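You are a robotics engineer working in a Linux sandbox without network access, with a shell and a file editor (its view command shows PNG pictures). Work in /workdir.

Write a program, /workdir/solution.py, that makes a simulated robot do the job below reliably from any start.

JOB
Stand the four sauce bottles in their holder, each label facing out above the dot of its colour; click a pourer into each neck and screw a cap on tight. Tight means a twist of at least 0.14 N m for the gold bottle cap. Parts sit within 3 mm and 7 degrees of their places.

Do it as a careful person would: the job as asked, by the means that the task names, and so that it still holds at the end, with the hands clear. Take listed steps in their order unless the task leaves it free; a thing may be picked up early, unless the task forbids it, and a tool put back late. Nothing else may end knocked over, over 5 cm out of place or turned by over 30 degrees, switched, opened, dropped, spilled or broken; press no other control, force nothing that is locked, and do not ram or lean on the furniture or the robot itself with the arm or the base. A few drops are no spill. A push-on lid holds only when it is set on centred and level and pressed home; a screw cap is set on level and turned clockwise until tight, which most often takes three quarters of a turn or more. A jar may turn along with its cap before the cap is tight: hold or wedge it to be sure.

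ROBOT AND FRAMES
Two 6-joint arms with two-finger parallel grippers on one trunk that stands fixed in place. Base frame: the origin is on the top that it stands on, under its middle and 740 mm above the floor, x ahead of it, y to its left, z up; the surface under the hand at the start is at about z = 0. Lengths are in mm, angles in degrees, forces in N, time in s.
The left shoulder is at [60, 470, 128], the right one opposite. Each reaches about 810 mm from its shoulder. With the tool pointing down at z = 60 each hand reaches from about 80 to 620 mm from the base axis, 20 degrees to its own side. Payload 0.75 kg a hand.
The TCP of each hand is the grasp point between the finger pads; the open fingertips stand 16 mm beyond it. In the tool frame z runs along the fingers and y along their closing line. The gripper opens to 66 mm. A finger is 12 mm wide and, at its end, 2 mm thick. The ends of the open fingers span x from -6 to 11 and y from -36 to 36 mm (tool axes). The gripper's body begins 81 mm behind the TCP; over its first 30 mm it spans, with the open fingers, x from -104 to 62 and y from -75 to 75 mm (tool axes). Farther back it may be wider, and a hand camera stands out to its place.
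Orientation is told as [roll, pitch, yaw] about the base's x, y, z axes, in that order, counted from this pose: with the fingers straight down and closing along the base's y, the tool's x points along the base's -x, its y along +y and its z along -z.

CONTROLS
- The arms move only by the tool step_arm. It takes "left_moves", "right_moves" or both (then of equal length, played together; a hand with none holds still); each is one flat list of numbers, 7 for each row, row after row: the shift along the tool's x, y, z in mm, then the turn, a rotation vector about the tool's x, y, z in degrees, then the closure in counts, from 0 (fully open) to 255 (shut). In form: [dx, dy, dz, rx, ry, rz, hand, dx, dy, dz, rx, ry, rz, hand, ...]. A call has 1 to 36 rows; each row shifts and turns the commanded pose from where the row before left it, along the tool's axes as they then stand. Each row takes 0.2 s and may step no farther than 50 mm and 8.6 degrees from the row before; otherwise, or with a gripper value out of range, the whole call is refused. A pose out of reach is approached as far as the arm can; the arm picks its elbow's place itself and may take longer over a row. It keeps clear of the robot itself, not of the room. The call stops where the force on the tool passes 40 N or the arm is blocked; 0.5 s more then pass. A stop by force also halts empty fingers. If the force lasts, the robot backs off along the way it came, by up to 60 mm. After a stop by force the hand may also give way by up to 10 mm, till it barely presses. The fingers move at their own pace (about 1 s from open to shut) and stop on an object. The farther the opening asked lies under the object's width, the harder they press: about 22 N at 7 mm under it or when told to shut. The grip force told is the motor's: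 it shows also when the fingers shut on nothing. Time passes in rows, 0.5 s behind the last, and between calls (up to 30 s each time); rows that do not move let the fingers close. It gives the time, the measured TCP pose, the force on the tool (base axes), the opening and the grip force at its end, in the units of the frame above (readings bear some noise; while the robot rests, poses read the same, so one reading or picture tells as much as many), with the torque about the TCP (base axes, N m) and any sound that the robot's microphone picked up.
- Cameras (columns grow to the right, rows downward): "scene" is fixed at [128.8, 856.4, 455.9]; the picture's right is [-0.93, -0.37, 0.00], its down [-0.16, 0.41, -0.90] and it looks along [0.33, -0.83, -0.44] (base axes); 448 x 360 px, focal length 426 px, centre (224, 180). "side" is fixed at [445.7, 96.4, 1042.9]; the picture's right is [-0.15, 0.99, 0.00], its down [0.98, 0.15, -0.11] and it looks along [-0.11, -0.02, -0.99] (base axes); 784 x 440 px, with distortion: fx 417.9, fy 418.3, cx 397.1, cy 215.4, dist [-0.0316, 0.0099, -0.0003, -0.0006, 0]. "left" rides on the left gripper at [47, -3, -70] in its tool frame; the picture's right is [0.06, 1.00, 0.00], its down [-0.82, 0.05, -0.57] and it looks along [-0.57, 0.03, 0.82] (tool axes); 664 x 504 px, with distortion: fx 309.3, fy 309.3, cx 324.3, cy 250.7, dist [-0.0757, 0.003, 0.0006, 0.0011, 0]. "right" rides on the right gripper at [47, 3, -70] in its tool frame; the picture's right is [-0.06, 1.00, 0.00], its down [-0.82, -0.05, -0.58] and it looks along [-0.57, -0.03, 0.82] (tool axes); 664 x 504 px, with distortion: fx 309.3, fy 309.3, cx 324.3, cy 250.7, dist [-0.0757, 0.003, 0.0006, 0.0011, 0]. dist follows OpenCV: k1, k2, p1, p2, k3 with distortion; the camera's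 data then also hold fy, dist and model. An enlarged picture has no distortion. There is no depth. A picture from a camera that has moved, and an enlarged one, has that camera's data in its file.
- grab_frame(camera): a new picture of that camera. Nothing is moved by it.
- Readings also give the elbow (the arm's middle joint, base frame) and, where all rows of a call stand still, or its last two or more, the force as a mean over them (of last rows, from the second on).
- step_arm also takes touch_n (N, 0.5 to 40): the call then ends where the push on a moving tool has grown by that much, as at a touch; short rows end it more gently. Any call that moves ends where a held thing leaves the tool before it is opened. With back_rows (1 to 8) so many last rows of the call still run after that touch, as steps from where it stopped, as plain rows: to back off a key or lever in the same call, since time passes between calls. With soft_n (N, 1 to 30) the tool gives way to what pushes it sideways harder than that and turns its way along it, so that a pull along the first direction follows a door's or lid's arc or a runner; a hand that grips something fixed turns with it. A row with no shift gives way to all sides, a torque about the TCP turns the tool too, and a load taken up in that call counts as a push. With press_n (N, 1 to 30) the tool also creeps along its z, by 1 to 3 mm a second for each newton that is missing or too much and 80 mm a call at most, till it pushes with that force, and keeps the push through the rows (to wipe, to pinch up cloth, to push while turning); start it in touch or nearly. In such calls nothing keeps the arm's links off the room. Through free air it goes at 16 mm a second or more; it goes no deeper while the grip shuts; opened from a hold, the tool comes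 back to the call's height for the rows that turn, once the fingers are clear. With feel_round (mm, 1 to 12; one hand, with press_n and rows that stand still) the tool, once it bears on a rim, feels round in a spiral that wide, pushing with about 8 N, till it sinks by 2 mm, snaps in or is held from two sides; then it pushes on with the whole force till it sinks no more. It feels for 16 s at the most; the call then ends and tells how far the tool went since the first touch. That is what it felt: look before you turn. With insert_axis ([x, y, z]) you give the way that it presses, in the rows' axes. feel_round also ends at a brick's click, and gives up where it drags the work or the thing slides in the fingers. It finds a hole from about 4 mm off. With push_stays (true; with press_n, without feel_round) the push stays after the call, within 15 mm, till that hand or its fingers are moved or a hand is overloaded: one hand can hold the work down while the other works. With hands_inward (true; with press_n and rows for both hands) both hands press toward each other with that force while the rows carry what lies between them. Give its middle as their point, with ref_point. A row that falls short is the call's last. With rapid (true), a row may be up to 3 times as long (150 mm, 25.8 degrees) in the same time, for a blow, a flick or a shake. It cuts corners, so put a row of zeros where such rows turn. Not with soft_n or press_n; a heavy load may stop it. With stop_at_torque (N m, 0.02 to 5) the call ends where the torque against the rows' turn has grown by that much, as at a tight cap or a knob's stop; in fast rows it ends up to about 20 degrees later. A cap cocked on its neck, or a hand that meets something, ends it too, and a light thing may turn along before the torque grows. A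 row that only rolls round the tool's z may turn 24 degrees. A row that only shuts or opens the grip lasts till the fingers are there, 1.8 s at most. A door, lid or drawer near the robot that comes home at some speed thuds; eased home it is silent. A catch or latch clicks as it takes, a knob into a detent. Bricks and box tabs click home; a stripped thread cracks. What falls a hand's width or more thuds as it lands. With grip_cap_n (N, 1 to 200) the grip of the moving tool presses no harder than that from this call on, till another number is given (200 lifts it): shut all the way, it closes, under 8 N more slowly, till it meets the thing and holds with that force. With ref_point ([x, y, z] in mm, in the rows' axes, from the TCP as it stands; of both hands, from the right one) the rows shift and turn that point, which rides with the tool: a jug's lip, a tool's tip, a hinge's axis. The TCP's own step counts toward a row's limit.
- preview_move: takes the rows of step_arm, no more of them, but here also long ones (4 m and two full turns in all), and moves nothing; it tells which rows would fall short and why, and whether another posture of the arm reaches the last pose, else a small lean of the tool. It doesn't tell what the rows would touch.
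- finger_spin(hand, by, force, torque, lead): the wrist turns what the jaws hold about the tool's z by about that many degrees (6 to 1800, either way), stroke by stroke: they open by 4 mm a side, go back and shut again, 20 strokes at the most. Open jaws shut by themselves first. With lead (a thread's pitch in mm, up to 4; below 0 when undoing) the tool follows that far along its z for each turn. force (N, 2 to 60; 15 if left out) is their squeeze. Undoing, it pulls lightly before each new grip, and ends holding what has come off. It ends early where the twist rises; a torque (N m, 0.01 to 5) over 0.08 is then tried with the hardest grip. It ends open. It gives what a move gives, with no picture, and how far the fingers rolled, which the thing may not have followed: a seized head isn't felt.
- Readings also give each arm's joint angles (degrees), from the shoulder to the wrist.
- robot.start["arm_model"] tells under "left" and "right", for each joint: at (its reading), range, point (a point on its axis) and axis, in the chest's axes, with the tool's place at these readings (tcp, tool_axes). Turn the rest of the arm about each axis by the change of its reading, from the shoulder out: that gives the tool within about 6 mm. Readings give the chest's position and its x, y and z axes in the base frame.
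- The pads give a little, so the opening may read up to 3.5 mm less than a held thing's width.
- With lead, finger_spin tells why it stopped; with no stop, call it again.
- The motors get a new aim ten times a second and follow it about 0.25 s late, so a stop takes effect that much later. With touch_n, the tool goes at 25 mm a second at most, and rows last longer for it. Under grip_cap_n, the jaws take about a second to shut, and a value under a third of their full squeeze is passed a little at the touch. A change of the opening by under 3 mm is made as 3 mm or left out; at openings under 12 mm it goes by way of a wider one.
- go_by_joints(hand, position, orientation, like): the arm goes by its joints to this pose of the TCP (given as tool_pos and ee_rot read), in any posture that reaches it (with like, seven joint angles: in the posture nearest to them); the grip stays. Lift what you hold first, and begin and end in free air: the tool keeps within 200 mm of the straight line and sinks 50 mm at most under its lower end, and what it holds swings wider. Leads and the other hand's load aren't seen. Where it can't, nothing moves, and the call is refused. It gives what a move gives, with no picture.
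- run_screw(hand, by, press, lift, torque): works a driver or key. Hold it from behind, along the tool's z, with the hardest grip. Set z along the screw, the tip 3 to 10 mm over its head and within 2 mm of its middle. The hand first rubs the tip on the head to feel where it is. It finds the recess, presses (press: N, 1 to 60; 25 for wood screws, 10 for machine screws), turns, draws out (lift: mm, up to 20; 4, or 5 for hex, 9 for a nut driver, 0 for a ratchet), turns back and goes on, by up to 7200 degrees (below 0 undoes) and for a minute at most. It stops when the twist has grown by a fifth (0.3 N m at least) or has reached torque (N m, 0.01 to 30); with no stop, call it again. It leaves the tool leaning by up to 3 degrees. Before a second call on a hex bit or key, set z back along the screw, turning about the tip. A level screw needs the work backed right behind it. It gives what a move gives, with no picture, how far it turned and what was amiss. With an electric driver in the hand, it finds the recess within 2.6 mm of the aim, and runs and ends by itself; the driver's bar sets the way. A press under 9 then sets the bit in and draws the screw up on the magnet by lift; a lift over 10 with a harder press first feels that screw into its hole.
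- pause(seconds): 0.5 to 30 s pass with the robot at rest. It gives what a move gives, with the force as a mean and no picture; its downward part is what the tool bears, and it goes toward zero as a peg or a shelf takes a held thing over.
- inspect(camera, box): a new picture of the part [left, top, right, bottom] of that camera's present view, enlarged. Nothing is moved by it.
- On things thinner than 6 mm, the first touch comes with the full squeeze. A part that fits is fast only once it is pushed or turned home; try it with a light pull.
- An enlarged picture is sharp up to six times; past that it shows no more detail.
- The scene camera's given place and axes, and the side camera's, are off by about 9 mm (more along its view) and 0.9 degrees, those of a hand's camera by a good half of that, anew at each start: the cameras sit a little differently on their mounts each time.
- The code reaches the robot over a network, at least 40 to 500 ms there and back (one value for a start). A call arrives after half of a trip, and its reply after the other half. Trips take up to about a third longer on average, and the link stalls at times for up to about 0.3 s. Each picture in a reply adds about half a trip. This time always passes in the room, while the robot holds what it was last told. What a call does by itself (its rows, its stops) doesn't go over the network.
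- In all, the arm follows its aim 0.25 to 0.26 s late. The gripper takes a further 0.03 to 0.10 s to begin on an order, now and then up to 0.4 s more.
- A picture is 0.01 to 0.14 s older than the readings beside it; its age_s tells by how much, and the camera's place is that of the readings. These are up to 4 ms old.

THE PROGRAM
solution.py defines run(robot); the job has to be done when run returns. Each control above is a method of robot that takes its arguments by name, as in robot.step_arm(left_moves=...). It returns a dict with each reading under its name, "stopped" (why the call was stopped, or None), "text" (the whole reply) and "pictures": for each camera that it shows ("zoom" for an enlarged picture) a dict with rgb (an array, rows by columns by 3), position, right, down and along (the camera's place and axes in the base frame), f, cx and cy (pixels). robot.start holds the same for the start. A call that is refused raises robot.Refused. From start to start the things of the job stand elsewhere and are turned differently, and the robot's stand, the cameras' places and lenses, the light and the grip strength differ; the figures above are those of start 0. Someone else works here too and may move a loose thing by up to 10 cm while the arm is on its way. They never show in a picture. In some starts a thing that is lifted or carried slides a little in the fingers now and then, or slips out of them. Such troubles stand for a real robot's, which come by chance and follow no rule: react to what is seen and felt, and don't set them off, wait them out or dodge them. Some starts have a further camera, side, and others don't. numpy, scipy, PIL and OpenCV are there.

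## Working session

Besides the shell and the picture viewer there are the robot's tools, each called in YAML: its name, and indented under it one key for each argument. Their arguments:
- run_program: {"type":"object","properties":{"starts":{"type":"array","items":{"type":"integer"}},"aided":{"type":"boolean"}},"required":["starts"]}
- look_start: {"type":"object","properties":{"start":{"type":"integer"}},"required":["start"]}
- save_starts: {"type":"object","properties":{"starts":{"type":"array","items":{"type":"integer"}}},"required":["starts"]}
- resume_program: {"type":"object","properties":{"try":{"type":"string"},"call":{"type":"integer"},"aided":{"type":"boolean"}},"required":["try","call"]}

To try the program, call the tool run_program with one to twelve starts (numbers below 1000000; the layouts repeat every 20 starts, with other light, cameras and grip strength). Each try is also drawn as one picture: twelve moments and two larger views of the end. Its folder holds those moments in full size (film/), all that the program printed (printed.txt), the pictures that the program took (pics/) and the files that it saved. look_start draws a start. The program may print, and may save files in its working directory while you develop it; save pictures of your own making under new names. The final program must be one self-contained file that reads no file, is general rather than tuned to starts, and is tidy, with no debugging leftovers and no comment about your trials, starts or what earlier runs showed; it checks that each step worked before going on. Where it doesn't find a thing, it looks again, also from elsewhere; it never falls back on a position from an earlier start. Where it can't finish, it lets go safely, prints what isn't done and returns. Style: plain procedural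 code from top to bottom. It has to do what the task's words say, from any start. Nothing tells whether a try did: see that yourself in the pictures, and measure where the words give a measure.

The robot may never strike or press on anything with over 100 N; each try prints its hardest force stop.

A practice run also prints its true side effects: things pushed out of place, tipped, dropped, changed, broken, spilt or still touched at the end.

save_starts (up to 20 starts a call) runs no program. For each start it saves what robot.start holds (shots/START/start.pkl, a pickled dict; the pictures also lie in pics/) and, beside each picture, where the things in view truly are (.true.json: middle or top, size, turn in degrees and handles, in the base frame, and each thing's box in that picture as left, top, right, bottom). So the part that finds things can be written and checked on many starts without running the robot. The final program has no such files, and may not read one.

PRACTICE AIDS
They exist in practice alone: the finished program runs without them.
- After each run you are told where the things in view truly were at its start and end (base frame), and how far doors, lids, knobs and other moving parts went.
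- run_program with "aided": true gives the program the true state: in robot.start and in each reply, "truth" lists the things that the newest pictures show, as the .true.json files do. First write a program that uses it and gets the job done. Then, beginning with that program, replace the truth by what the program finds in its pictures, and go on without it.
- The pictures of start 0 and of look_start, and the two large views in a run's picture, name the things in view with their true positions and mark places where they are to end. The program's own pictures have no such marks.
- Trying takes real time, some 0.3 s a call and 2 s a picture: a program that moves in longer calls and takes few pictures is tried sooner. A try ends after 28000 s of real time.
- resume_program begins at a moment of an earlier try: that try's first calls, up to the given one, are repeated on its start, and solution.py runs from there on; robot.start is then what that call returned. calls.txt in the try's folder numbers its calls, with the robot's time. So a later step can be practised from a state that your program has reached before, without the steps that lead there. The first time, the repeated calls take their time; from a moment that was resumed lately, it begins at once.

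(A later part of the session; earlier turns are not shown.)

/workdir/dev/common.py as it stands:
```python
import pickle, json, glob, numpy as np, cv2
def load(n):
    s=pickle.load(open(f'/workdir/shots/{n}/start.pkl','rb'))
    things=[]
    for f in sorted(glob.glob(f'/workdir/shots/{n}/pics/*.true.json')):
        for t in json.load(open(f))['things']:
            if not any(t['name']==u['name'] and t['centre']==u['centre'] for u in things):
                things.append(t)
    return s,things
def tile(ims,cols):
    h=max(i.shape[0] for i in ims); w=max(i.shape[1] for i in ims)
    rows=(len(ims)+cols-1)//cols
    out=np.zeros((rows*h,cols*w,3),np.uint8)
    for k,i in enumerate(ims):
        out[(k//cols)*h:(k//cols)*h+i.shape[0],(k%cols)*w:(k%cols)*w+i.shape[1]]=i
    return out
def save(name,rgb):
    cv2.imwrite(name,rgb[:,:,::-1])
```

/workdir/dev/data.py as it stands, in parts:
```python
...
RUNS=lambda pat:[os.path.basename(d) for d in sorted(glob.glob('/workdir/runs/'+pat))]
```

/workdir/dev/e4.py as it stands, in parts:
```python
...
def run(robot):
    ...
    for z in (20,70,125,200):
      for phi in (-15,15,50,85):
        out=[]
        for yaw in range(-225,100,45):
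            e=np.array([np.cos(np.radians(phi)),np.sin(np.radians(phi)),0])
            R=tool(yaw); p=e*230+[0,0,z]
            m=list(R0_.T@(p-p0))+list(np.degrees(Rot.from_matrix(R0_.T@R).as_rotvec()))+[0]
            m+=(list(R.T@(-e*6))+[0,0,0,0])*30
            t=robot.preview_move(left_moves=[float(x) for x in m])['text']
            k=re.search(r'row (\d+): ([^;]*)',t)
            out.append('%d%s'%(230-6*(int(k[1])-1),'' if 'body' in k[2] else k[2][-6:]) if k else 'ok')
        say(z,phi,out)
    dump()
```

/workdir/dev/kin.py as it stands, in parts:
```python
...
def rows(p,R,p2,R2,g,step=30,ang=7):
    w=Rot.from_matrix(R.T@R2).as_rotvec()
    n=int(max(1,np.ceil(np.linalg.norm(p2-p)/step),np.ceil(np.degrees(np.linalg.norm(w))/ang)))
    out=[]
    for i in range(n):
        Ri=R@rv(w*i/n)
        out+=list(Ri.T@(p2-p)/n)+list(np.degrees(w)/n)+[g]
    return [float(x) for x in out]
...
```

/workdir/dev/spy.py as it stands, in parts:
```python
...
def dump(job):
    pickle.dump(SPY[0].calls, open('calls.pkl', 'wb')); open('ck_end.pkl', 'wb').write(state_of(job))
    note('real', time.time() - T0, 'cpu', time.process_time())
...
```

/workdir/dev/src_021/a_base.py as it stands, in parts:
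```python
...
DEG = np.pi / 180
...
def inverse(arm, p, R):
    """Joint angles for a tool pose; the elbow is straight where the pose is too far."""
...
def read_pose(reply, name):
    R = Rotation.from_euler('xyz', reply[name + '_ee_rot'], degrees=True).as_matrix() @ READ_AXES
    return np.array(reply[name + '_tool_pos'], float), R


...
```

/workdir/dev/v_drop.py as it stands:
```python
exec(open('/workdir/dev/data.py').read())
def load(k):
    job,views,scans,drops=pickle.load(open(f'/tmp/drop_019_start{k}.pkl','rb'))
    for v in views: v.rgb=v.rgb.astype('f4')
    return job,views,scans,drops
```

run_program:
  starts: [61,62,55,56,57,82,77,40,45,46,53,54]
  aided: true

```text
start 61: the program ran to its end; ended at 1256 s after 607 calls; force stops 0; side effects: none; picture: runs/022_start61/film.png
truly, at the start (base frame, mm): oak bottle holder middle [424.0, 87.0, 16.0], turned 119.0 degrees; chocolate sauce bottle middle [202.0, 48.0, 52.0], turned -87.0 degrees; raspberry sauce bottle middle [300.0, 453.0, 52.0], turned 93.0 degrees; lemon sauce bottle middle [390.0, -310.0, 52.0], turned 21.0 degrees; blueberry sauce bottle middle [419.0, 349.0, 52.0], turned 111.0 degrees; white pourer middle [285.0, 70.0, 12.0], turned -4.0 degrees; white pourer middle [199.0, 103.0, 12.0], turned -73.0 degrees; white pourer middle [176.0, 161.0, 12.0], turned -136.0 degrees; white pourer middle [272.0, 391.0, 12.0], turned -173.0 degrees; gold bottle cap middle [191.0, -130.0, 16.0], turned -29.0 degrees; gold bottle cap middle [337.0, -133.0, 16.0], turned 164.0 degrees; gold bottle cap middle [430.0, -167.0, 16.0], turned 126.0 degrees; gold bottle cap middle [186.0, -234.0, 16.0], turned -17.0 degrees; bottling leaflet middle [645.0, 121.0, 133.0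], turned -90.0 degrees
truly, at the end (base frame, mm): oak bottle holder middle [407.0, 76.0, 16.0], turned 112.0 degrees; chocolate sauce bottle middle [449.0, -27.0, 62.0], turned 111.0 degrees; raspberry sauce bottle middle [421.0, 42.0, 62.0], turned 110.0 degrees; lemon sauce bottle middle [392.0, 111.0, 62.0], turned 112.0 degrees; blueberry sauce bottle middle [365.0, 179.0, 62.0], turned 110.0 degrees; white pourer middle [449.0, -27.0, 117.0], turned 152.0 degrees; white pourer middle [365.0, 179.0, 117.0], turned 130.0 degrees; white pourer middle [392.0, 111.0, 117.0], turned 53.0 degrees; white pourer middle [421.0, 42.0, 117.0], turned -22.0 degrees; gold bottle cap middle [421.0, 42.0, 116.0], turned 178.0 degrees; gold bottle cap middle [392.0, 111.0, 116.0], turned 19.0 degrees; gold bottle cap middle [365.0, 179.0, 116.0], turned -15.0 degrees; gold bottle cap middle [449.0, -27.0, 116.0], turned 152.0 degrees; bottling leaflet middle [645.0, 121.0, 133.0], turned -90.0 degrees
Traceback (most recent call last):
  File "solution.py", line 2104, in run
    plain_run(spy)
    ~~~~~~~~~^^^^^
  File "solution.py", line 1970, in run
    undone += ['putting the holder back'] * holder_is_displaced(job)
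              ~~~~~~~~~~~~~~~~~~~~~~~~~~~~^~~~~~~~~~~~~~~~~~~~~~~~~~
TypeError: can't multiply sequence by non-int of type 'numpy.bool'

troubles: ['a pourer is not where it was']

start 62: the program ran to its end; ended at 1212 s after 575 calls; force stops 0; side effects: none; picture: runs/022_start62/film.png
truly, at the start (base frame, mm): oak bottle holder middle [171.0, 112.0, 16.0], turned -1.0 degrees; chocolate sauce bottle middle [187.0, -353.0, 52.0], turned -65.0 degrees; raspberry sauce bottle middle [510.0, 341.0, 52.0], turned -9.0 degrees; lemon sauce bottle middle [547.0, -321.0, 52.0], turned 50.0 degrees; blueberry sauce bottle middle [463.0, 201.0, 52.0], turned 132.0 degrees; white pourer middle [457.0, 5.0, 12.0], turned -152.0 degrees; white pourer middle [220.0, 237.0, 12.0], turned -147.0 degrees; white pourer middle [322.0, -93.0, 12.0], turned -121.0 degrees; white pourer middle [383.0, 307.0, 12.0], turned 101.0 degrees; gold bottle cap middle [289.0, -4.0, 16.0], turned 139.0 degrees; gold bottle cap middle [301.0, -266.0, 16.0], turned 0.0 degrees; gold bottle cap middle [373.0, -32.0, 16.0], turned 26.0 degrees; gold bottle cap middle [164.0, -44.0, 16.0], turned -152.0 degrees; bottling leaflet middle [608.0, -38.0, 133.0], turned -91.0 degrees
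truly, at the end (base frame, mm): oak bottle holder middle [184.0, 119.0, 16.0], turned -11.0 degrees; chocolate sauce bottle middle [76.0, 140.0, 62.0], turned -11.0 degrees; raspberry sauce bottle middle [148.0, 126.0, 62.0], turned -13.0 degrees; lemon sauce bottle middle [220.0, 111.0, 62.0], turned -9.0 degrees; blueberry sauce bottle middle [293.0, 97.0, 62.0], turned -13.0 degrees; white pourer middle [220.0, 111.0, 117.0], turned 46.0 degrees; white pourer middle [148.0, 126.0, 117.0], turned 112.0 degrees; white pourer middle [293.0, 97.0, 117.0], turned -124.0 degrees; white pourer middle [76.0, 140.0, 117.0], turned -104.0 degrees; gold bottle cap middle [76.0, 140.0, 116.0], turned -113.0 degrees; gold bottle cap middle [293.0, 97.0, 116.0], turned 176.0 degrees; gold bottle cap middle [220.0, 111.0, 116.0], turned -154.0 degrees; gold bottle cap middle [148.0, 126.0, 116.0], turned 2.0 degrees; bottling leaflet middle [608.0, -38.0, 133.0], turned -91.0 degrees
Traceback (most recent call last):
  File "solution.py", line 2104, in run
    plain_run(spy)
    ~~~~~~~~~^^^^^
  File "solution.py", line 1970, in run
    undone += ['putting the holder back'] * holder_is_displaced(job)
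              ~~~~~~~~~~~~~~~~~~~~~~~~~~~~^~~~~~~~~~~~~~~~~~~~~~~~~~
TypeError: can't multiply sequence by non-int of type 'numpy.bool'

troubles: []

start 55: the program ran to its end; ended at 1208 s after 598 calls; force stops 0; side effects: none; picture: runs/022_start55/film.png
truly, at the start (base frame, mm): oak bottle holder middle [427.0, -33.0, 16.0], turned -87.0 degrees; chocolate sauce bottle middle [182.0, -164.0, 52.0], turned 91.0 degrees; raspberry sauce bottle middle [353.0, 314.0, 52.0], turned -74.0 degrees; lemon sauce bottle middle [220.0, 0.0, 52.0], turned 51.0 degrees; blueberry sauce bottle middle [282.0, 171.0, 52.0], turned 42.0 degrees; white pourer middle [590.0, 399.0, 12.0], turned -83.0 degrees; white pourer middle [455.0, 275.0, 12.0], turned 167.0 degrees; white pourer middle [296.0, 63.0, 12.0], turned 115.0 degrees; white pourer middle [539.0, 279.0, 12.0], turned 90.0 degrees; gold bottle cap middle [507.0, -4.0, 16.0], turned 97.0 degrees; gold bottle cap middle [517.0, -314.0, 16.0], turned 10.0 degrees; gold bottle cap middle [280.0, -323.0, 16.0], turned -119.0 degrees; gold bottle cap middle [335.0, -188.0, 16.0], turned 166.0 degrees; bottling leaflet middle [645.0, 12.0, 133.0], turned -91.0 degrees
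truly, at the end (base frame, mm): oak bottle holder middle [417.0, -35.0, 16.0], turned -89.0 degrees; chocolate sauce bottle middle [414.0, 77.0, 62.0], turned -89.0 degrees; raspberry sauce bottle middle [417.0, 2.0, 62.0], turned -88.0 degrees; lemon sauce bottle middle [417.0, -71.0, 62.0], turned -89.0 degrees; blueberry sauce bottle middle [419.0, -145.0, 62.0], turned -89.0 degrees; white pourer middle [417.0, 2.0, 117.0], turned 22.0 degrees; white pourer middle [414.0, 77.0, 117.0], turned -60.0 degrees; white pourer middle [417.0, -71.0, 117.0], turned 110.0 degrees; white pourer middle [419.0, -145.0, 117.0], turned 169.0 degrees; gold bottle cap middle [414.0, 77.0, 116.0], turned 160.0 degrees; gold bottle cap middle [419.0, -145.0, 116.0], turned -168.0 degrees; gold bottle cap middle [417.0, -71.0, 116.0], turned 55.0 degrees; gold bottle cap middle [417.0, 2.0, 116.0], turned -140.0 degrees; bottling leaflet middle [645.0, 12.0, 133.0], turned -91.0 degrees
Traceback (most recent call last):
  File "solution.py", line 2104, in run
    plain_run(spy)
    ~~~~~~~~~^^^^^
  File "solution.py", line 1970, in run
    undone += ['putting the holder back'] * holder_is_displaced(job)
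              ~~~~~~~~~~~~~~~~~~~~~~~~~~~~^~~~~~~~~~~~~~~~~~~~~~~~~~
TypeError: can't multiply sequence by non-int of type 'numpy.bool'

troubles: ['a pourer is not where it was']

start 56: the program ran to its end; ended at 1116 s after 549 calls; force stops 0; side effects: none; picture: runs/022_start56/film.png
truly, at the start (base frame, mm): oak bottle holder middle [222.0, -17.0, 16.0], turned -4.0 degrees; chocolate sauce bottle middle [441.0, -401.0, 52.0], turned -54.0 degrees; raspberry sauce bottle middle [259.0, 97.0, 52.0], turned -77.0 degrees; lemon sauce bottle middle [168.0, -303.0, 52.0], turned 66.0 degrees; blueberry sauce bottle middle [97.0, 257.0, 52.0], turned 26.0 degrees; white pourer middle [228.0, 170.0, 12.0], turned -41.0 degrees; white pourer middle [375.0, 255.0, 12.0], turned 107.0 degrees; white pourer middle [300.0, 250.0, 12.0], turned 162.0 degrees; white pourer middle [132.0, 126.0, 12.0], turned -75.0 degrees; gold bottle cap middle [316.0, -295.0, 16.0], turned -141.0 degrees; gold bottle cap middle [211.0, -207.0, 16.0], turned 93.0 degrees; gold bottle cap middle [353.0, -382.0, 16.0], turned 31.0 degrees; gold bottle cap middle [126.0, -171.0, 16.0], turned -134.0 degrees; bottling leaflet middle [537.0, -7.0, 133.0], turned -88.0 degrees
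truly, at the end (base frame, mm): oak bottle holder middle [237.0, -8.0, 16.0], turned -10.0 degrees; chocolate sauce bottle middle [128.0, 11.0, 62.0], turned -10.0 degrees; raspberry sauce bottle middle [200.0, -2.0, 62.0], turned -11.0 degrees; lemon sauce bottle middle [273.0, -14.0, 62.0], turned -6.0 degrees; blueberry sauce bottle middle [346.0, -27.0, 62.0], turned -11.0 degrees; white pourer middle [200.0, -2.0, 117.0], turned 135.0 degrees; white pourer middle [346.0, -27.0, 117.0], turned 9.0 degrees; white pourer middle [128.0, 11.0, 117.0], turned -43.0 degrees; white pourer middle [273.0, -14.0, 117.0], turned -68.0 degrees; gold bottle cap middle [273.0, -14.0, 116.0], turned 76.0 degrees; gold bottle cap middle [346.0, -27.0, 116.0], turned -93.0 degrees; gold bottle cap middle [200.0, -2.0, 116.0], turned -93.0 degrees; gold bottle cap middle [128.0, 11.0, 116.0], turned -24.0 degrees; bottling leaflet middle [537.0, -7.0, 133.0], turned -88.0 degrees
Traceback (most recent call last):
  File "solution.py", line 2104, in run
    plain_run(spy)
    ~~~~~~~~~^^^^^
  File "solution.py", line 1970, in run
    undone += ['putting the holder back'] * holder_is_displaced(job)
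              ~~~~~~~~~~~~~~~~~~~~~~~~~~~~^~~~~~~~~~~~~~~~~~~~~~~~~~
TypeError: can't multiply sequence by non-int of type 'numpy.bool'

troubles: []

start 57: the program ran to its end; ended at 1198 s after 565 calls; force stops 0; side effects: none; picture: runs/022_start57/film.png
truly, at the start (base frame, mm): oak bottle holder middle [389.0, 32.0, 16.0], turned 146.0 degrees; chocolate sauce bottle middle [576.0, -173.0, 52.0], turned -112.0 degrees; raspberry sauce bottle middle [438.0, 367.0, 52.0], turned -59.0 degrees; lemon sauce bottle middle [383.0, -149.0, 52.0], turned -20.0 degrees; blueberry sauce bottle middle [525.0, 420.0, 52.0], turned 109.0 degrees; white pourer middle [212.0, 368.0, 12.0], turned -2.0 degrees; white pourer middle [250.0, 187.0, 12.0], turned 69.0 degrees; white pourer middle [438.0, 188.0, 12.0], turned 11.0 degrees; white pourer middle [266.0, 314.0, 12.0], turned -148.0 degrees; gold bottle cap middle [481.0, -132.0, 16.0], turned -155.0 degrees; gold bottle cap middle [523.0, -263.0, 16.0], turned -70.0 degrees; gold bottle cap middle [469.0, -206.0, 16.0], turned -98.0 degrees; gold bottle cap middle [161.0, -70.0, 16.0], turned -161.0 degrees; bottling leaflet middle [658.0, 118.0, 133.0], turned -91.0 degrees
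truly, at the end (base frame, mm): oak bottle holder middle [371.0, 16.0, 16.0], turned 138.0 degrees; chocolate sauce bottle middle [453.0, -58.0, 62.0], turned 136.0 degrees; raspberry sauce bottle middle [398.0, -9.0, 62.0], turned 136.0 degrees; lemon sauce bottle middle [346.0, 44.0, 64.0], turned 138.0 degrees; blueberry sauce bottle middle [288.0, 90.0, 62.0], turned 138.0 degrees; white pourer middle [350.0, 49.0, 118.0], turned 134.0 degrees; white pourer middle [453.0, -58.0, 117.0], turned -10.0 degrees; white pourer middle [288.0, 90.0, 117.0], turned -13.0 degrees; gold bottle cap middle [288.0, 90.0, 116.0], turned 10.0 degrees; gold bottle cap middle [398.0, -9.0, 116.0], turned 42.0 degrees; gold bottle cap middle [453.0, -58.0, 116.0], turned 80.0 degrees; gold bottle cap middle [350.0, 49.0, 118.0], turned -41.0 degrees; bottling leaflet middle [658.0, 118.0, 133.0], turned -91.0 degrees
Traceback (most recent call last):
  File "solution.py", line 2104, in run
    plain_run(spy)
    ~~~~~~~~~^^^^^
  File "solution.py", line 1970, in run
    undone += ['putting the holder back'] * holder_is_displaced(job)
              ~~~~~~~~~~~~~~~~~~~~~~~~~~~~^~~~~~~~~~~~~~~~~~~~~~~~~~
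TypeError: can't multiply sequence by non-int of type 'numpy.bool'

troubles: []

start 82: the program ran to its end; ended at 1246 s after 601 calls; force stops 0; side effects: none; picture: runs/022_start82/film.png
truly, at the start (base frame, mm): oak bottle holder middle [171.0, 112.0, 16.0], turned -1.0 degrees; chocolate sauce bottle middle [187.0, -353.0, 52.0], turned -65.0 degrees; raspberry sauce bottle middle [510.0, 341.0, 52.0], turned -9.0 degrees; lemon sauce bottle middle [547.0, -321.0, 52.0], turned 50.0 degrees; blueberry sauce bottle middle [463.0, 201.0, 52.0], turned 132.0 degrees; white pourer middle [457.0, 5.0, 12.0], turned -152.0 degrees; white pourer middle [220.0, 237.0, 12.0], turned -147.0 degrees; white pourer middle [322.0, -93.0, 12.0], turned -121.0 degrees; white pourer middle [383.0, 307.0, 12.0], turned 101.0 degrees; gold bottle cap middle [289.0, -4.0, 16.0], turned 139.0 degrees; gold bottle cap middle [301.0, -266.0, 16.0], turned 0.0 degrees; gold bottle cap middle [373.0, -32.0, 16.0], turned 26.0 degrees; gold bottle cap middle [164.0, -44.0, 16.0], turned -152.0 degrees; bottling leaflet middle [608.0, -38.0, 133.0], turned -91.0 degrees
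truly, at the end (base frame, mm): oak bottle holder middle [181.0, 119.0, 16.0], turned -10.0 degrees; chocolate sauce bottle middle [73.0, 138.0, 62.0], turned -10.0 degrees; raspberry sauce bottle middle [145.0, 125.0, 62.0], turned -12.0 degrees; lemon sauce bottle middle [218.0, 112.0, 62.0], turned -7.0 degrees; blueberry sauce bottle middle [291.0, 99.0, 62.0], turned -12.0 degrees; white pourer middle [218.0, 112.0, 117.0], turned -46.0 degrees; white pourer middle [145.0, 125.0, 117.0], turned 113.0 degrees; white pourer middle [291.0, 99.0, 117.0], turned -32.0 degrees; white pourer middle [73.0, 138.0, 117.0], turned -101.0 degrees; gold bottle cap middle [73.0, 138.0, 116.0], turned -141.0 degrees; gold bottle cap middle [291.0, 99.0, 116.0], turned 178.0 degrees; gold bottle cap middle [218.0, 112.0, 116.0], turned -138.0 degrees; gold bottle cap middle [145.0, 125.0, 116.0], turned 5.0 degrees; bottling leaflet middle [608.0, -38.0, 133.0], turned -91.0 degrees
Traceback (most recent call last):
  File "solution.py", line 2104, in run
    plain_run(spy)
    ~~~~~~~~~^^^^^
  File "solution.py", line 1970, in run
    undone += ['putting the holder back'] * holder_is_displaced(job)
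              ~~~~~~~~~~~~~~~~~~~~~~~~~~~~^~~~~~~~~~~~~~~~~~~~~~~~~~
TypeError: can't multiply sequence by non-int of type 'numpy.bool'

troubles: ['a pourer is not where it was']

start 77: the program ran to its end; ended at 1141 s after 569 calls; force stops 0; side effects: none; picture: runs/022_start77/film.png
truly, at the start (base frame, mm): oak bottle holder middle [389.0, 32.0, 16.0], turned 146.0 degrees; chocolate sauce bottle middle [576.0, -173.0, 52.0], turned -112.0 degrees; raspberry sauce bottle middle [438.0, 367.0, 52.0], turned -59.0 degrees; lemon sauce bottle middle [384.0, -149.0, 52.0], turned -20.0 degrees; blueberry sauce bottle middle [524.0, 421.0, 52.0], turned 109.0 degrees; white pourer middle [212.0, 368.0, 12.0], turned -2.0 degrees; white pourer middle [249.0, 187.0, 12.0], turned 69.0 degrees; white pourer middle [437.0, 188.0, 12.0], turned 11.0 degrees; white pourer middle [266.0, 314.0, 12.0], turned -148.0 degrees; gold bottle cap middle [481.0, -132.0, 16.0], turned -155.0 degrees; gold bottle cap middle [523.0, -263.0, 16.0], turned -70.0 degrees; gold bottle cap middle [469.0, -206.0, 16.0], turned -98.0 degrees; gold bottle cap middle [161.0, -70.0, 16.0], turned -161.0 degrees; bottling leaflet middle [658.0, 118.0, 133.0], turned -91.0 degrees
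truly, at the end (base frame, mm): oak bottle holder middle [370.0, 17.0, 16.0], turned 138.0 degrees; chocolate sauce bottle middle [453.0, -57.0, 62.0], turned 137.0 degrees; raspberry sauce bottle middle [398.0, -7.0, 62.0], turned 136.0 degrees; lemon sauce bottle middle [345.0, 45.0, 64.0], turned 138.0 degrees; blueberry sauce bottle middle [286.0, 91.0, 62.0], turned 138.0 degrees; white pourer middle [349.0, 50.0, 118.0], turned 134.0 degrees; white pourer middle [453.0, -57.0, 117.0], turned -7.0 degrees; white pourer middle [398.0, -7.0, 117.0], turned -54.0 degrees; white pourer middle [286.0, 91.0, 117.0], turned -14.0 degrees; gold bottle cap middle [286.0, 91.0, 116.0], turned 25.0 degrees; gold bottle cap middle [398.0, -7.0, 116.0], turned 117.0 degrees; gold bottle cap middle [453.0, -57.0, 116.0], turned 69.0 degrees; gold bottle cap middle [349.0, 50.0, 118.0], turned -26.0 degrees; bottling leaflet middle [658.0, 118.0, 133.0], turned -91.0 degrees
Traceback (most recent call last):
  File "solution.py", line 2104, in run
    plain_run(spy)
    ~~~~~~~~~^^^^^
  File "solution.py", line 1970, in run
    undone += ['putting the holder back'] * holder_is_displaced(job)
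              ~~~~~~~~~~~~~~~~~~~~~~~~~~~~^~~~~~~~~~~~~~~~~~~~~~~~~~
TypeError: can't multiply sequence by non-int of type 'numpy.bool'

troubles: []

start 40: the program ran to its end; ended at 1082 s after 592 calls; force stops 0; side effects: none; picture: runs/022_start40/film.png
truly, at the start (base frame, mm): oak bottle holder middle [279.0, 167.0, 16.0], turned 5.0 degrees; chocolate sauce bottle middle [382.0, 40.0, 52.0], turned -35.0 degrees; raspberry sauce bottle middle [415.0, 331.0, 52.0], turned 150.0 degrees; lemon sauce bottle middle [423.0, -207.0, 52.0], turned -32.0 degrees; blueberry sauce bottle middle [668.0, 256.0, 52.0], turned -114.0 degrees; white pourer middle [203.0, 404.0, 12.0], turned -167.0 degrees; white pourer middle [549.0, 384.0, 12.0], turned 173.0 degrees; white pourer middle [486.0, 223.0, 12.0], turned 14.0 degrees; white pourer middle [332.0, 301.0, 12.0], turned -139.0 degrees; gold bottle cap middle [474.0, 54.0, 16.0], turned 38.0 degrees; gold bottle cap middle [381.0, -50.0, 16.0], turned 118.0 degrees; gold bottle cap middle [279.0, -246.0, 16.0], turned -43.0 degrees; gold bottle cap middle [311.0, -62.0, 16.0], turned -65.0 degrees; bottling leaflet middle [650.0, -5.0, 133.0], turned -93.0 degrees
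truly, at the end (base frame, mm): oak bottle holder middle [279.0, 167.0, 16.0], turned 5.0 degrees; chocolate sauce bottle middle [169.0, 157.0, 62.0], turned 3.0 degrees; raspberry sauce bottle middle [242.0, 164.0, 62.0], turned 3.0 degrees; lemon sauce bottle middle [317.0, 171.0, 62.0], turned 4.0 degrees; blueberry sauce bottle middle [390.0, 177.0, 62.0], turned 5.0 degrees; white pourer middle [203.0, 404.0, 12.0], turned -167.0 degrees; white pourer middle [242.0, 164.0, 117.0], turned -73.0 degrees; white pourer middle [317.0, 171.0, 117.0], turned 63.0 degrees; white pourer middle [169.0, 157.0, 117.0], turned -24.0 degrees; gold bottle cap middle [169.0, 157.0, 116.0], turned 167.0 degrees; gold bottle cap middle [317.0, 171.0, 116.0], turned -73.0 degrees; gold bottle cap middle [279.0, -246.0, 16.0], turned -43.0 degrees; gold bottle cap middle [242.0, 164.0, 116.0], turned 107.0 degrees
Not done: the pourer at the blue dot, the cap at the blue dot - troubles: the fingers missed a pourer; the fingers missed a pourer; the fingers missed a pourer; the fingers missed a pourer
troubles: ['the fingers missed a pourer', 'the fingers missed a pourer', 'the fingers missed a pourer', 'the fingers missed a pourer']

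start 45: the program ran to its end; ended at 1187 s after 538 calls; force stops 0; side effects: none; picture: runs/022_start45/film.png
truly, at the start (base frame, mm): oak bottle holder middle [334.0, 142.0, 16.0], turned -91.0 degrees; chocolate sauce bottle middle [343.0, -153.0, 52.0], turned 172.0 degrees; raspberry sauce bottle middle [110.0, 264.0, 52.0], turned 37.0 degrees; lemon sauce bottle middle [417.0, 41.0, 52.0], turned -27.0 degrees; blueberry sauce bottle middle [426.0, 427.0, 52.0], turned -140.0 degrees; white pourer middle [418.0, 167.0, 12.0], turned -126.0 degrees; white pourer middle [243.0, 188.0, 12.0], turned 129.0 degrees; white pourer middle [143.0, 178.0, 12.0], turned -36.0 degrees; white pourer middle [261.0, 320.0, 12.0], turned -156.0 degrees; gold bottle cap middle [365.0, -318.0, 16.0], turned 179.0 degrees; gold bottle cap middle [476.0, -173.0, 16.0], turned -14.0 degrees; gold bottle cap middle [264.0, -176.0, 16.0], turned -48.0 degrees; gold bottle cap middle [233.0, -19.0, 16.0], turned -124.0 degrees; bottling leaflet middle [615.0, 119.0, 133.0], turned -91.0 degrees
truly, at the end (base frame, mm): oak bottle holder middle [334.0, 142.0, 16.0], turned -91.0 degrees; chocolate sauce bottle middle [336.0, 253.0, 62.0], turned -94.0 degrees; raspberry sauce bottle middle [334.0, 179.0, 62.0], turned -93.0 degrees; lemon sauce bottle middle [333.0, 105.0, 62.0], turned -94.0 degrees; blueberry sauce bottle middle [331.0, 31.0, 62.0], turned -94.0 degrees; white pourer middle [331.0, 31.0, 117.0], turned -110.0 degrees; white pourer middle [333.0, 105.0, 117.0], turned 25.0 degrees; white pourer middle [334.0, 179.0, 117.0], turned 121.0 degrees; white pourer middle [336.0, 253.0, 117.0], turned -44.0 degrees; gold bottle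 cap middle [331.0, 31.0, 116.0], turned 167.0 degrees; gold bottle cap middle [333.0, 105.0, 116.0], turned -167.0 degrees; gold bottle cap middle [334.0, 179.0, 116.0], turned 124.0 degrees; gold bottle cap middle [336.0, 253.0, 116.0], turned 12.0 degrees
Done: four bottles stand in the holder, with pourers clicked in and caps tight.
troubles: ['there is no room for the hand at a bottle', 'a cap is not where it was']

start 46: the program ran to its end; ended at 1159 s after 607 calls; force stops 0; side effects: none; picture: runs/022_start46/film.png
truly, at the start (base frame, mm): oak bottle holder middle [245.0, -190.0, 16.0], turned 3.0 degrees; chocolate sauce bottle middle [467.0, -283.0, 52.0], turned -11.0 degrees; raspberry sauce bottle middle [306.0, 96.0, 52.0], turned 28.0 degrees; lemon sauce bottle middle [259.0, -308.0, 52.0], turned -24.0 degrees; blueberry sauce bottle middle [391.0, 245.0, 52.0], turned -150.0 degrees; white pourer middle [139.0, 205.0, 12.0], turned -20.0 degrees; white pourer middle [303.0, 406.0, 12.0], turned -76.0 degrees; white pourer middle [175.0, 139.0, 12.0], turned 3.0 degrees; white pourer middle [537.0, 345.0, 12.0], turned -80.0 degrees; gold bottle cap middle [233.0, 48.0, 16.0], turned -17.0 degrees; gold bottle cap middle [341.0, -71.0, 16.0], turned 92.0 degrees; gold bottle cap middle [202.0, -50.0, 16.0], turned 94.0 degrees; gold bottle cap middle [410.0, -17.0, 16.0], turned -41.0 degrees; bottling leaflet middle [584.0, 13.0, 133.0], turned -96.0 degrees
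truly, at the end (base frame, mm): oak bottle holder middle [266.0, -190.0, 16.0], turned 10.0 degrees; chocolate sauce bottle middle [157.0, -209.0, 62.0], turned 7.0 degrees; raspberry sauce bottle middle [230.0, -197.0, 62.0], turned 8.0 degrees; lemon sauce bottle middle [302.0, -184.0, 62.0], turned 7.0 degrees; blueberry sauce bottle middle [375.0, -172.0, 62.0], turned 8.0 degrees; white pourer middle [229.0, -197.0, 117.0], turned 114.0 degrees; white pourer middle [157.0, -209.0, 117.0], turned -178.0 degrees; white pourer middle [375.0, -172.0, 117.0], turned 7.0 degrees; gold bottle cap middle [375.0, -172.0, 116.0], turned 110.0 degrees; gold bottle cap middle [229.0, -197.0, 116.0], turned -126.0 degrees; gold bottle cap middle [157.0, -209.0, 116.0], turned -114.0 degrees; gold bottle cap middle [302.0, -184.0, 116.0], turned 106.0 degrees; bottling leaflet middle [584.0, 13.0, 133.0], turned -96.0 degrees
Traceback (most recent call last):
  File "solution.py", line 2104, in run
    plain_run(spy)
    ~~~~~~~~~^^^^^
  File "solution.py", line 1970, in run
    undone += ['putting the holder back'] * holder_is_displaced(job)
              ~~~~~~~~~~~~~~~~~~~~~~~~~~~~^~~~~~~~~~~~~~~~~~~~~~~~~~
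TypeError: can't multiply sequence by non-int of type 'numpy.bool'

troubles: ['the right arm was stopped: stopped in row 7 (right hand): the held thing left the tool; the commanded pose is now the measured one']

start 53: the program ran to its end; ended at 1350 s after 631 calls; force stops 0; side effects: none; picture: runs/022_start53/film.png
truly, at the start (base frame, mm): oak bottle holder middle [273.0, 7.0, 16.0], turned 19.0 degrees; chocolate sauce bottle middle [542.0, -233.0, 52.0], turned 23.0 degrees; raspberry sauce bottle middle [425.0, 401.0, 52.0], turned 46.0 degrees; lemon sauce bottle middle [302.0, -131.0, 52.0], turned -92.0 degrees; blueberry sauce bottle middle [337.0, 219.0, 52.0], turned 26.0 degrees; white pourer middle [471.0, 204.0, 12.0], turned -178.0 degrees; white pourer middle [359.0, 339.0, 12.0], turned 67.0 degrees; white pourer middle [186.0, 404.0, 12.0], turned -9.0 degrees; white pourer middle [496.0, 480.0, 12.0], turned 79.0 degrees; gold bottle cap middle [455.0, -295.0, 16.0], turned 48.0 degrees; gold bottle cap middle [305.0, -213.0, 16.0], turned -49.0 degrees; gold bottle cap middle [389.0, -275.0, 16.0], turned 130.0 degrees; gold bottle cap middle [493.0, -161.0, 16.0], turned 11.0 degrees; bottling leaflet middle [618.0, 153.0, 133.0], turned -90.0 degrees
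truly, at the end (base frame, mm): oak bottle holder middle [288.0, 8.0, 16.0], turned 31.0 degrees; chocolate sauce bottle middle [193.0, -49.0, 62.0], turned 29.0 degrees; raspberry sauce bottle middle [256.0, -11.0, 62.0], turned 29.0 degrees; lemon sauce bottle middle [319.0, 28.0, 62.0], turned 28.0 degrees; blueberry sauce bottle middle [383.0, 65.0, 62.0], turned 30.0 degrees; white pourer middle [383.0, 65.0, 117.0], turned -12.0 degrees; white pourer middle [256.0, -11.0, 117.0], turned -174.0 degrees; white pourer middle [193.0, -49.0, 117.0], turned -144.0 degrees; white pourer middle [319.0, 28.0, 117.0], turned 174.0 degrees; gold bottle cap middle [383.0, 65.0, 116.0], turned 139.0 degrees; gold bottle cap middle [193.0, -49.0, 116.0], turned 132.0 degrees; gold bottle cap middle [256.0, -11.0, 116.0], turned -24.0 degrees; gold bottle cap middle [319.0, 28.0, 116.0], turned 79.0 degrees; bottling leaflet middle [618.0, 153.0, 133.0], turned -90.0 degrees
Traceback (most recent call last):
  File "solution.py", line 2104, in run
    plain_run(spy)
    ~~~~~~~~~^^^^^
  File "solution.py", line 1970, in run
    undone += ['putting the holder back'] * holder_is_displaced(job)
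              ~~~~~~~~~~~~~~~~~~~~~~~~~~~~^~~~~~~~~~~~~~~~~~~~~~~~~~
TypeError: can't multiply sequence by non-int of type 'numpy.bool'

troubles: ['the right arm was stopped: stopped in row 7 (right hand): the held thing left the tool; the commanded pose is now the measured one', 'the fingers missed a pourer', 'there is no room for the hand at a pourer', 'the fingers missed a pourer']

start 54: the program ran to its end; ended at 990 s after 503 calls; force stops 0; side effects: none; picture: runs/022_start54/film.png
truly, at the start (base frame, mm): oak bottle holder middle [230.0, 187.0, 16.0], turned 3.0 degrees; chocolate sauce bottle middle [298.0, 35.0, 52.0], turned 6.0 degrees; raspberry sauce bottle middle [150.0, 320.0, 52.0], turned -72.0 degrees; lemon sauce bottle middle [365.0, -39.0, 52.0], turned -35.0 degrees; blueberry sauce bottle middle [483.0, 417.0, 52.0], turned 152.0 degrees; white pourer middle [311.0, 398.0, 12.0], turned 176.0 degrees; white pourer middle [410.0, 418.0, 12.0], turned 81.0 degrees; white pourer middle [236.0, 315.0, 12.0], turned -72.0 degrees; white pourer middle [362.0, 399.0, 12.0], turned 81.0 degrees; gold bottle cap middle [206.0, -69.0, 16.0], turned -66.0 degrees; gold bottle cap middle [178.0, -269.0, 16.0], turned 8.0 degrees; gold bottle cap middle [381.0, -134.0, 16.0], turned 125.0 degrees; gold bottle cap middle [316.0, -333.0, 16.0], turned 0.0 degrees; bottling leaflet middle [555.0, 66.0, 133.0], turned -89.0 degrees
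truly, at the end (base frame, mm): oak bottle holder middle [265.0, 202.0, 16.0], turned -9.0 degrees; chocolate sauce bottle middle [156.0, 218.0, 62.0], turned -12.0 degrees; raspberry sauce bottle middle [229.0, 207.0, 62.0], turned -11.0 degrees; lemon sauce bottle middle [302.0, 196.0, 62.0], turned -11.0 degrees; blueberry sauce bottle middle [375.0, 185.0, 62.0], turned -11.0 degrees; white pourer middle [156.0, 218.0, 117.0], turned -82.0 degrees; white pourer middle [375.0, 185.0, 117.0], turned -147.0 degrees; white pourer middle [229.0, 207.0, 117.0], turned -17.0 degrees; white pourer middle [302.0, 196.0, 117.0], turned -174.0 degrees; gold bottle cap middle [156.0, 218.0, 116.0], turned 97.0 degrees; gold bottle cap middle [302.0, 196.0, 116.0], turned -152.0 degrees; gold bottle cap middle [229.0, 207.0, 116.0], turned -62.0 degrees; gold bottle cap middle [375.0, 185.0, 116.0], turned -123.0 degrees; bottling leaflet middle [555.0, 66.0, 133.0], turned -89.0 degrees
Traceback (most recent call last):
  File "solution.py", line 2104, in run
    plain_run(spy)
    ~~~~~~~~~^^^^^
  File "solution.py", line 1970, in run
    undone += ['putting the holder back'] * holder_is_displaced(job)
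              ~~~~~~~~~~~~~~~~~~~~~~~~~~~~^~~~~~~~~~~~~~~~~~~~~~~~~~
TypeError: can't multiply sequence by non-int of type 'numpy.bool'

troubles: []
```

```bash
cd /workdir && grep -n -B7 "TROUBLE" runs/022_start40/say.txt | cut -c1-150 | grep -v "== done" | head -36; echo; grep -B6 "TROUBLE the fingers" runs/022_start53/say.txt | cut -c1-150; grep -A8 "PICK pourer left \[1[89]" runs/022_start53/say.txt | tail -9 | cut -c1-150; echo; for k in 57 56; do grep -A12 "PICK full" runs/022_start$k/say.txt | cut -c1-150 | head -9; done
```

```text
94-200   let go at [164.54 155.33 104.65] [-0.60 -3.10 4.80]
95-203   locate pourer [163.82 157.83 105.35] 0.94 err [-1.5 -1.5  0.3] tilt 0
97-203 PICK pourer left [198.24 406.19   0.  ] lean 0 cost 5
98-206   locate pourer [197.69 405.94   0.  ] 1.00 err [-1.6 -0.4  0. ] tilt 0
99-208   locate pourer [197.47 405.7    1.09] 1.00 err [-1.8 -0.6  1.1] tilt 0
100-214   trim [  1.21   1.49 -13.04] 5
101:215 TROUBLE the fingers missed a pourer 1.00 [55 0.98]
--
103-215   let go at [196.6  403.18  15.64] [-2.40 1.00 3.20]
104-251 EXAMINE pourer [198. 407.   0.] -> [pourer [197.66 404.76  -0.  ] 0 yaw 0] 0.93 err [-1.6 -1.5 -0. ] tilt 0
105-251 stock h(275,169) l(552,5) w(974,0) w(0,918) w(0,-827) b(238,166) b(312,173) b(165,158) b(386,180) p(164,157) c(471,57) c(380,-48) c(310,-60) c
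106-251 PICK pourer left [197.66 404.76  -0.  ] lean 0 cost 6
107-253   locate pourer [197.86 406.39  -0.  ] 1.00 err [-1.4  0.1 -0. ] tilt 0
108-255   locate pourer [197.66 406.18   1.26] 1.00 err [-1.6 -0.1  1.3] tilt 0
109-261   trim [ -0.69   0.46 -12.99] 5
110:262 TROUBLE the fingers missed a pourer 1.00 [56 1.00]
--
138-331   let go at [311.89 170.67 104.75] [-0.30 0.00 2.40]
139-334   locate pourer [311.64 172.01 104.71] 0.99 err [-0.7 -0.3 -0.3] tilt 0
141-334 PICK pourer left [198.08 404.8   -0.  ] lean 0 cost 7
142-337   locate pourer [197.55 405.81  -0.  ] 1.00 err [-1.7 -0.5 -0. ] tilt 0
143-339   locate pourer [197.36 405.74   0.92] 1.00 err [-1.9 -0.6  0.9] tilt 0
144-340   trim [ -1.53  -0.42 -14.83] 0
145:341 TROUBLE the fingers missed a pourer 1.00 [56 1.00]
--
147-341   let go at [198.65 406.56  15.27] [-0.80 -0.20 6.00]
148-377 EXAMINE pourer [198. 407.   0.] -> [pourer [197.82 404.68  -0.  ] 0 yaw 0] 0.94 err [-1.5 -1.6 -0. ] tilt 0
149-377 stock h(275,169) l(552,5) w(974,0) w(0,918) w(0,-827) b(238,165) b(311,172) b(165,158) b(386,179) p(164,157) p(312,172) p(238,165) c(471,57) c
150-377 PICK pourer left [197.82 404.68  -0.  ] lean 0 cost 8
151-379   locate pourer [197.88 406.57  -0.  ] 1.00 err [-1.4  0.3 -0. ] tilt 0
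152-381   locate pourer [197.44 406.25   1.37] 1.00 err [-1.9 -0.1  1.4] tilt 0
153-382   trim [ -0.24  -1.08 -15.27] 0
154:383 TROUBLE the fingers missed a pourer 1.00 [54 0.96]

296   locate pourer [388.07  66.1  105.81] 1.00 err [0.3 0.4 0.8] tilt 0
296 == done [1 2 2 2] clock 593.90
296 PICK pourer left [192.49 403.23   0.  ] lean 7 cost 4
299   locate pourer [190.94 404.27  -0.  ] 1.00 err [ 0.2  0.5 -0. ] tilt 0
301   locate pourer [190.96 404.71  -2.02] 1.00 err [ 0.2  1.  -2. ] tilt 0
302   trim [ -2.5    0.11 -35.55] 0
303 TROUBLE the fingers missed a pourer 1.00 [56 1.00]
--
340 TROUBLE there is no room for the hand at a pourer 0.91 [40 0.71]
340 == done [1 2 2 2] clock 685.70
341 PICK pourer left [190.68 402.83  -0.  ] lean 28 cost 5
343   locate pourer [190.64 403.43  -0.  ] 0.89 err [-0.1 -0.3 -0. ] tilt 0
345   locate pourer [190.63 404.    -0.73] 0.89 err [-0.1  0.3 -0.7] tilt 0
346   trim [  1.15  13.21 -25.7 ] 0
347 TROUBLE the fingers missed a pourer 0.89 [43 0.77]
382 PICK pourer left [190.68 405.39  -0.  ] lean 35 cost 5
384   locate pourer [191.65 404.85  -0.  ] 0.92 err [ 0.9  1.1 -0. ] tilt 0
386   locate pourer [189.71 403.6   -1.98] 0.81 err [-1.  -0.1 -2. ] tilt 0
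388   trim [-1.    0.17  0.12] 1
389   closed 11.80 32.80
389 SET DOWN [ 345. -130.    0.]
392   in hand [14.    0.25 27.77] lean 1.0 0.73 w 12.00 at [ 347.49 -128.41   32.88] err [ 0.7 -0.1 -0.1] tilt 1
394   let go at [ 348.5  -129.14    0.14] [5.20 -6.30 6.50]
397 == done [1 2 2 2] clock 809.70

547 PICK full holder left [348.33  -9.    -1.09] lean 0 cost 15
550   locate full holder [346.6  -10.6    0.01] 0.84 
552   locate full holder [346.41 -10.77  -0.58] 0.84 
553   trim [-0.2  -0.07 -0.58] 0
554   closed 42.90 23.10
561   let go at [375.89  16.16   0.29] [6.70 -23.60 0.90]
565   locate full holder [374.53  14.67   0.22] 0.84 
565 == done [3 3 3 3] clock 1197.80
565 Traceback (most recent call last):
531 PICK full holder left [286.86  -5.31  -1.49] lean 0 cost 14
534   locate full holder [286.51  -5.83  -0.19] 0.88 
536   locate full holder [286.4   -6.    -0.08] 0.88 
537   trim [-0.12  0.73 -2.38] 0
538   closed 42.60 33.10
545   let go at [241.99 -12.46  -0.3 ] [10.20 -7.50 -0.60]
549   locate full holder [242.5   -9.47  -0.17] 0.88 
549 == done [3 3 3 3] clock 1115.70
549 Traceback (most recent call last):
```

```bash
cd /workdir && cat > /tmp/t6.py <<'E'
exec(open('/workdir/dev/data.py').read())
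import collections
seen=collections.Counter(); rows=[]
for run in RUNS('01[689]_*')+RUNS('02*_*'):
    try: C=pickle.load(open(f'/workdir/runs/{run}/calls.pkl','rb'))
    except Exception: continue
    for c in C:
        r=c[3]
        for k in r:
            if 'reach' in k or 'short' in k:
                name='left' if 'left_moves' in c[2] else 'right'
                seen[(k[:60],re.sub(r'[-\d.]+','#',str(r[k]))[:150])]+=1
                arm=Record(shoulder=np.array([60,470*(1 if name=='left' else -1),128.]))
                p,R=read_pose(r,name); rows.append((run,c[0],name,p,R,inverse(arm,p,R),str(r[k]),arm))
for k,v in seen.most_common(8): print(v,k)
pickle.dump(rows,open('/tmp/short.pkl','wb'))
E
python3 /tmp/t6.py
```

```text
64 ('right hand out of reach, approached as far as the arm can', "row # (row #: the arm would meet the robot's body; short by # mm and # degrees)")
60 ('left hand out of reach, approached as far as the arm can', "row # (row #: the arm would meet the robot's body; short by # mm and # degrees)")
21 ('left hand out of reach, approached as far as the arm can', 'row # (row #: joint # at its end (# is at the shoulder); short by # mm and # degrees)')
6 ('right hand out of reach, approached as far as the arm can', 'row # (row #: joint # at its end (# is at the shoulder); short by # mm and # degrees)')
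```

```bash
cd /workdir && cat > /tmp/t7.py <<'E'
exec(open('/workdir/dev/data.py').read())
rows=pickle.load(open('/tmp/short.pkl','rb'))
last=None
for run,n,name,p,R,q,text,arm in rows:
    if 'body' not in text: continue
    if last and last[0]==run and n-last[1]<8: last=(run,n); continue
    last=(run,n); d=p-arm.shoulder
    print(run[:3],run.split('start')[1],n,name[0],'r %.0f z %.0f'%(np.hypot(*d[:2]),p[2]),'q',(q/DEG).round().astype(int),re.findall(r'short by (.*?)\)',text)[0])
E
python3 /tmp/t7.py | head -60; python3 - <<'E'
import pickle,collections,re
rows=pickle.load(open('/tmp/short.pkl','rb'))
print(collections.Counter((r[0][:3],re.findall(r'joint (\d)',r[6])[0],re.findall(r'short by (.*?)\)',r[6])[0]) for r in rows if 'body' not in r[6]))
E
```

```text
016 2 70 r r 160 z 204 q [ -65  -38  128   -5   91 -147] 11.0 mm and 3.0 degrees
016 4 61 l r 151 z 198 q [ 65 -42 131  -3  89 161] 14.0 mm and 4.0 degrees
016 4 122 l r 152 z 199 q [ 65 -42 130  -3  89 162] 4.0 mm and 1.0 degrees
016 4 573 r r 152 z 66 q [ 66 -28 150   6  63  63] 6.0 mm and 0.0 degrees
016 4 608 r r 152 z 65 q [ 66 -28 150   6  63  64] 4.0 mm and 0.0 degrees
016 4 643 r r 151 z 67 q [ 66 -29 150   7  63  63] 7.0 mm and 0.0 degrees
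018 11 539 r r 146 z 47 q [ 68 -31 155   6  56 -34] 8.0 mm and 0.0 degrees
019 0 114 l r 160 z 44 q [-26 -28 154  -1  52  34] 10.0 mm and 0.0 degrees
020 0 264 r r 147 z 218 q [ -65  -11  116   -3  121 -101] 29.0 mm and 4.0 degrees
020 0 301 l r 179 z 216 q [ 65 -32 123  13  94  66] 12.0 mm and 1.0 degrees
020 0 394 l r 187 z 181 q [ 65   0 112   3 116  36] 24.0 mm and 8.0 degrees
020 0 449 r r 153 z 216 q [ -65  -10  115   -3  121 -102] 31.0 mm and 4.0 degrees
020 0 465 l r 169 z 216 q [ 65 -34 124  14  95  66] 6.0 mm and 1.0 degrees
020 0 583 l r 142 z 174 q [ 65   2 121   1 121  32] 11.0 mm and 2.0 degrees
020 0 638 r r 147 z 214 q [ -65  -11  117   -2  120 -101] 33.0 mm and 4.0 degrees
020 0 648 l r 172 z 212 q [ 66 -34 125  14  94  66] 10.0 mm and 1.0 degrees
020 14 1509 l r 149 z 235 q [ 65 -40 124  14  99  12] 18.0 mm and 4.0 degrees
020 14 1546 r r 156 z 243 q [-65 -41 123 -16  98 -63] 14.0 mm and 1.0 degrees
020 16 198 r r 139 z 232 q [-65 -41 126 -18 101 -64] 12.0 mm and 2.0 degrees
020 16 261 r r 269 z 224 q [-65  -3  98  10 107 -67] 21.0 mm and 4.0 degrees
020 16 339 r r 138 z 233 q [-66 -41 126 -18 101 -64] 10.0 mm and 2.0 degrees
020 16 416 r r 214 z 250 q [-65 -24 111  11  99 -46] 8.0 mm and 2.0 degrees
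020 16 490 r r 137 z 232 q [-65 -41 126 -18 101 -65] 10.0 mm and 2.0 degrees
020 16 587 r r 307 z 220 q [-65   6  89  14 110 -66] 16.0 mm and 3.0 degrees
020 16 650 r r 137 z 229 q [-65 -41 126 -18 101 -64] 9.0 mm and 2.0 degrees
020 16 753 r r 224 z 252 q [-65 -21 108  12 101 -49] 25.0 mm and 7.0 degrees
020 16 764 r r 138 z 232 q [-65 -41 126 -18 101 -65] 8.0 mm and 2.0 degrees
020 16 811 r r 137 z 229 q [-65 -41 126 -18 101 -64] 11.0 mm and 2.0 degrees
020 16 891 r r 308 z 219 q [-65   6  89  15 110 -67] 14.0 mm and 3.0 degrees
020 16 981 r r 138 z 233 q [-65 -41 126 -18 102 -64] 11.0 mm and 2.0 degrees
020 16 1015 l r 141 z 239 q [ 65 -40 124  18 102  53] 18.0 mm and 2.0 degrees
020 16 1063 r r 282 z 230 q [-65  -2  95  13 107 -64] 16.0 mm and 4.0 degrees
020 16 1086 r r 138 z 230 q [-65 -41 126 -18 101 -65] 10.0 mm and 2.0 degrees
020 16 1140 r r 137 z 229 q [-65 -41 126 -18 102 -64] 13.0 mm and 3.0 degrees
020 16 1177 l r 137 z 234 q [ 65 -41 125  18 102  53] 15.0 mm and 1.0 degrees
020 16 1225 r r 297 z 224 q [-65   2  92  14 108 -65] 9.0 mm and 2.0 degrees
020 16 1308 r r 140 z 230 q [-65 -41 126 -18 101 -64] 10.0 mm and 2.0 degrees
020 16 1328 l r 141 z 239 q [ 65 -40 124  18 102  53] 17.0 mm and 2.0 degrees
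020 16 1368 r r 139 z 233 q [-65 -41 126 -18 102 -64] 10.0 mm and 2.0 degrees
020 16 1398 r r 213 z 220 q [-65 -14 111  13 105 -80] 18.0 mm and 4.0 degrees
020 16 1442 r r 138 z 233 q [-65 -41 126 -18 102 -64] 9.0 mm and 2.0 degrees
020 16 1481 l r 141 z 238 q [ 65 -40 124  19 103  53] 13.0 mm and 1.0 degrees
020 16 1541 r r 207 z 250 q [-65 -26 112  11  99 -46] 10.0 mm and 3.0 degrees
020 2 207 l r 154 z 237 q [ 65 -42 126  21  97  53] 9.0 mm and 1.0 degrees
020 2 255 r r 271 z 219 q [-65  -2  98   6 107 -70] 8.0 mm and 2.0 degrees
020 2 363 l r 158 z 238 q [ 65 -41 125  22  97  54] 12.0 mm and 3.0 degrees
020 2 432 r r 260 z 214 q [-65  -7 103   9 102 -70] 19.0 mm and 5.0 degrees
020 2 526 l r 158 z 237 q [ 66 -42 126  22  97  55] 10.0 mm and 3.0 degrees
020 2 594 r r 300 z 212 q [-65   5  91   9 110 -72] 6.0 mm and 1.0 degrees
020 2 702 l r 153 z 236 q [ 66 -42 126  21  97  53] 7.0 mm and 1.0 degrees
020 36 183 r r 152 z 245 q [-65 -40 122 -16 100 -65] 7.0 mm and 1.0 degrees
020 36 211 l r 156 z 244 q [ 65 -36 120  15 102  40] 19.0 mm and 2.0 degrees
020 36 259 r r 292 z 222 q [-65   1  94  14 108 -66] 18.0 mm and 4.0 degrees
020 36 270 r r 149 z 243 q [-65 -41 123 -16 100 -65] 5.0 mm and 0.0 degrees
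020 36 321 r r 150 z 242 q [-65 -40 123 -16 100 -65] 6.0 mm and 1.0 degrees
020 36 349 l r 154 z 242 q [ 65 -36 121  16 103  40] 12.0 mm and 1.0 degrees
020 36 389 r r 153 z 244 q [-65 -40 122 -16  99 -65] 8.0 mm and 1.0 degrees
020 36 427 l r 152 z 245 q [ 65 -36 121  16 103  40] 13.0 mm and 1.0 degrees
020 36 467 r r 150 z 243 q [-66 -41 123 -16  99 -65] 10.0 mm and 1.0 degrees
020 36 504 l r 151 z 240 q [ 65 -36 122  17 103  39] 7.0 mm and 1.0 degrees
Counter({('020', '5', '16.0 mm and 0.0 degrees'): 5, ('020', '5', '18.0 mm and 0.0 degrees'): 4, ('020', '5', '15.0 mm and 0.0 degrees'): 3, ('019', '5', '8.0 mm and 0.0 degrees'): 2, ('020', '5', '17.0 mm and 0.0 degrees'): 2, ('019', '5', '10.0 mm and 0.0 degrees'): 1, ('019', '5', '11.0 mm and 1.0 degrees'): 1, ('020', '5', '4.0 mm and 0.0 degrees'): 1, ('020', '5', '6.0 mm and 0.0 degrees'): 1, ('020', '5', '19.0 mm and 0.0 degrees'): 1, ('020', '5', '14.0 mm and 0.0 degrees'): 1, ('020', '5', '10.0 mm and 2.0 degrees'): 1, ('020', '5', '9.0 mm and 0.0 degrees'): 1, ('020', '5', '10.0 mm and 0.0 degrees'): 1, ('020', '5', '11.0 mm and 0.0 degrees'): 1, ('020', '5', '13.0 mm and 0.0 degrees'): 1})
```

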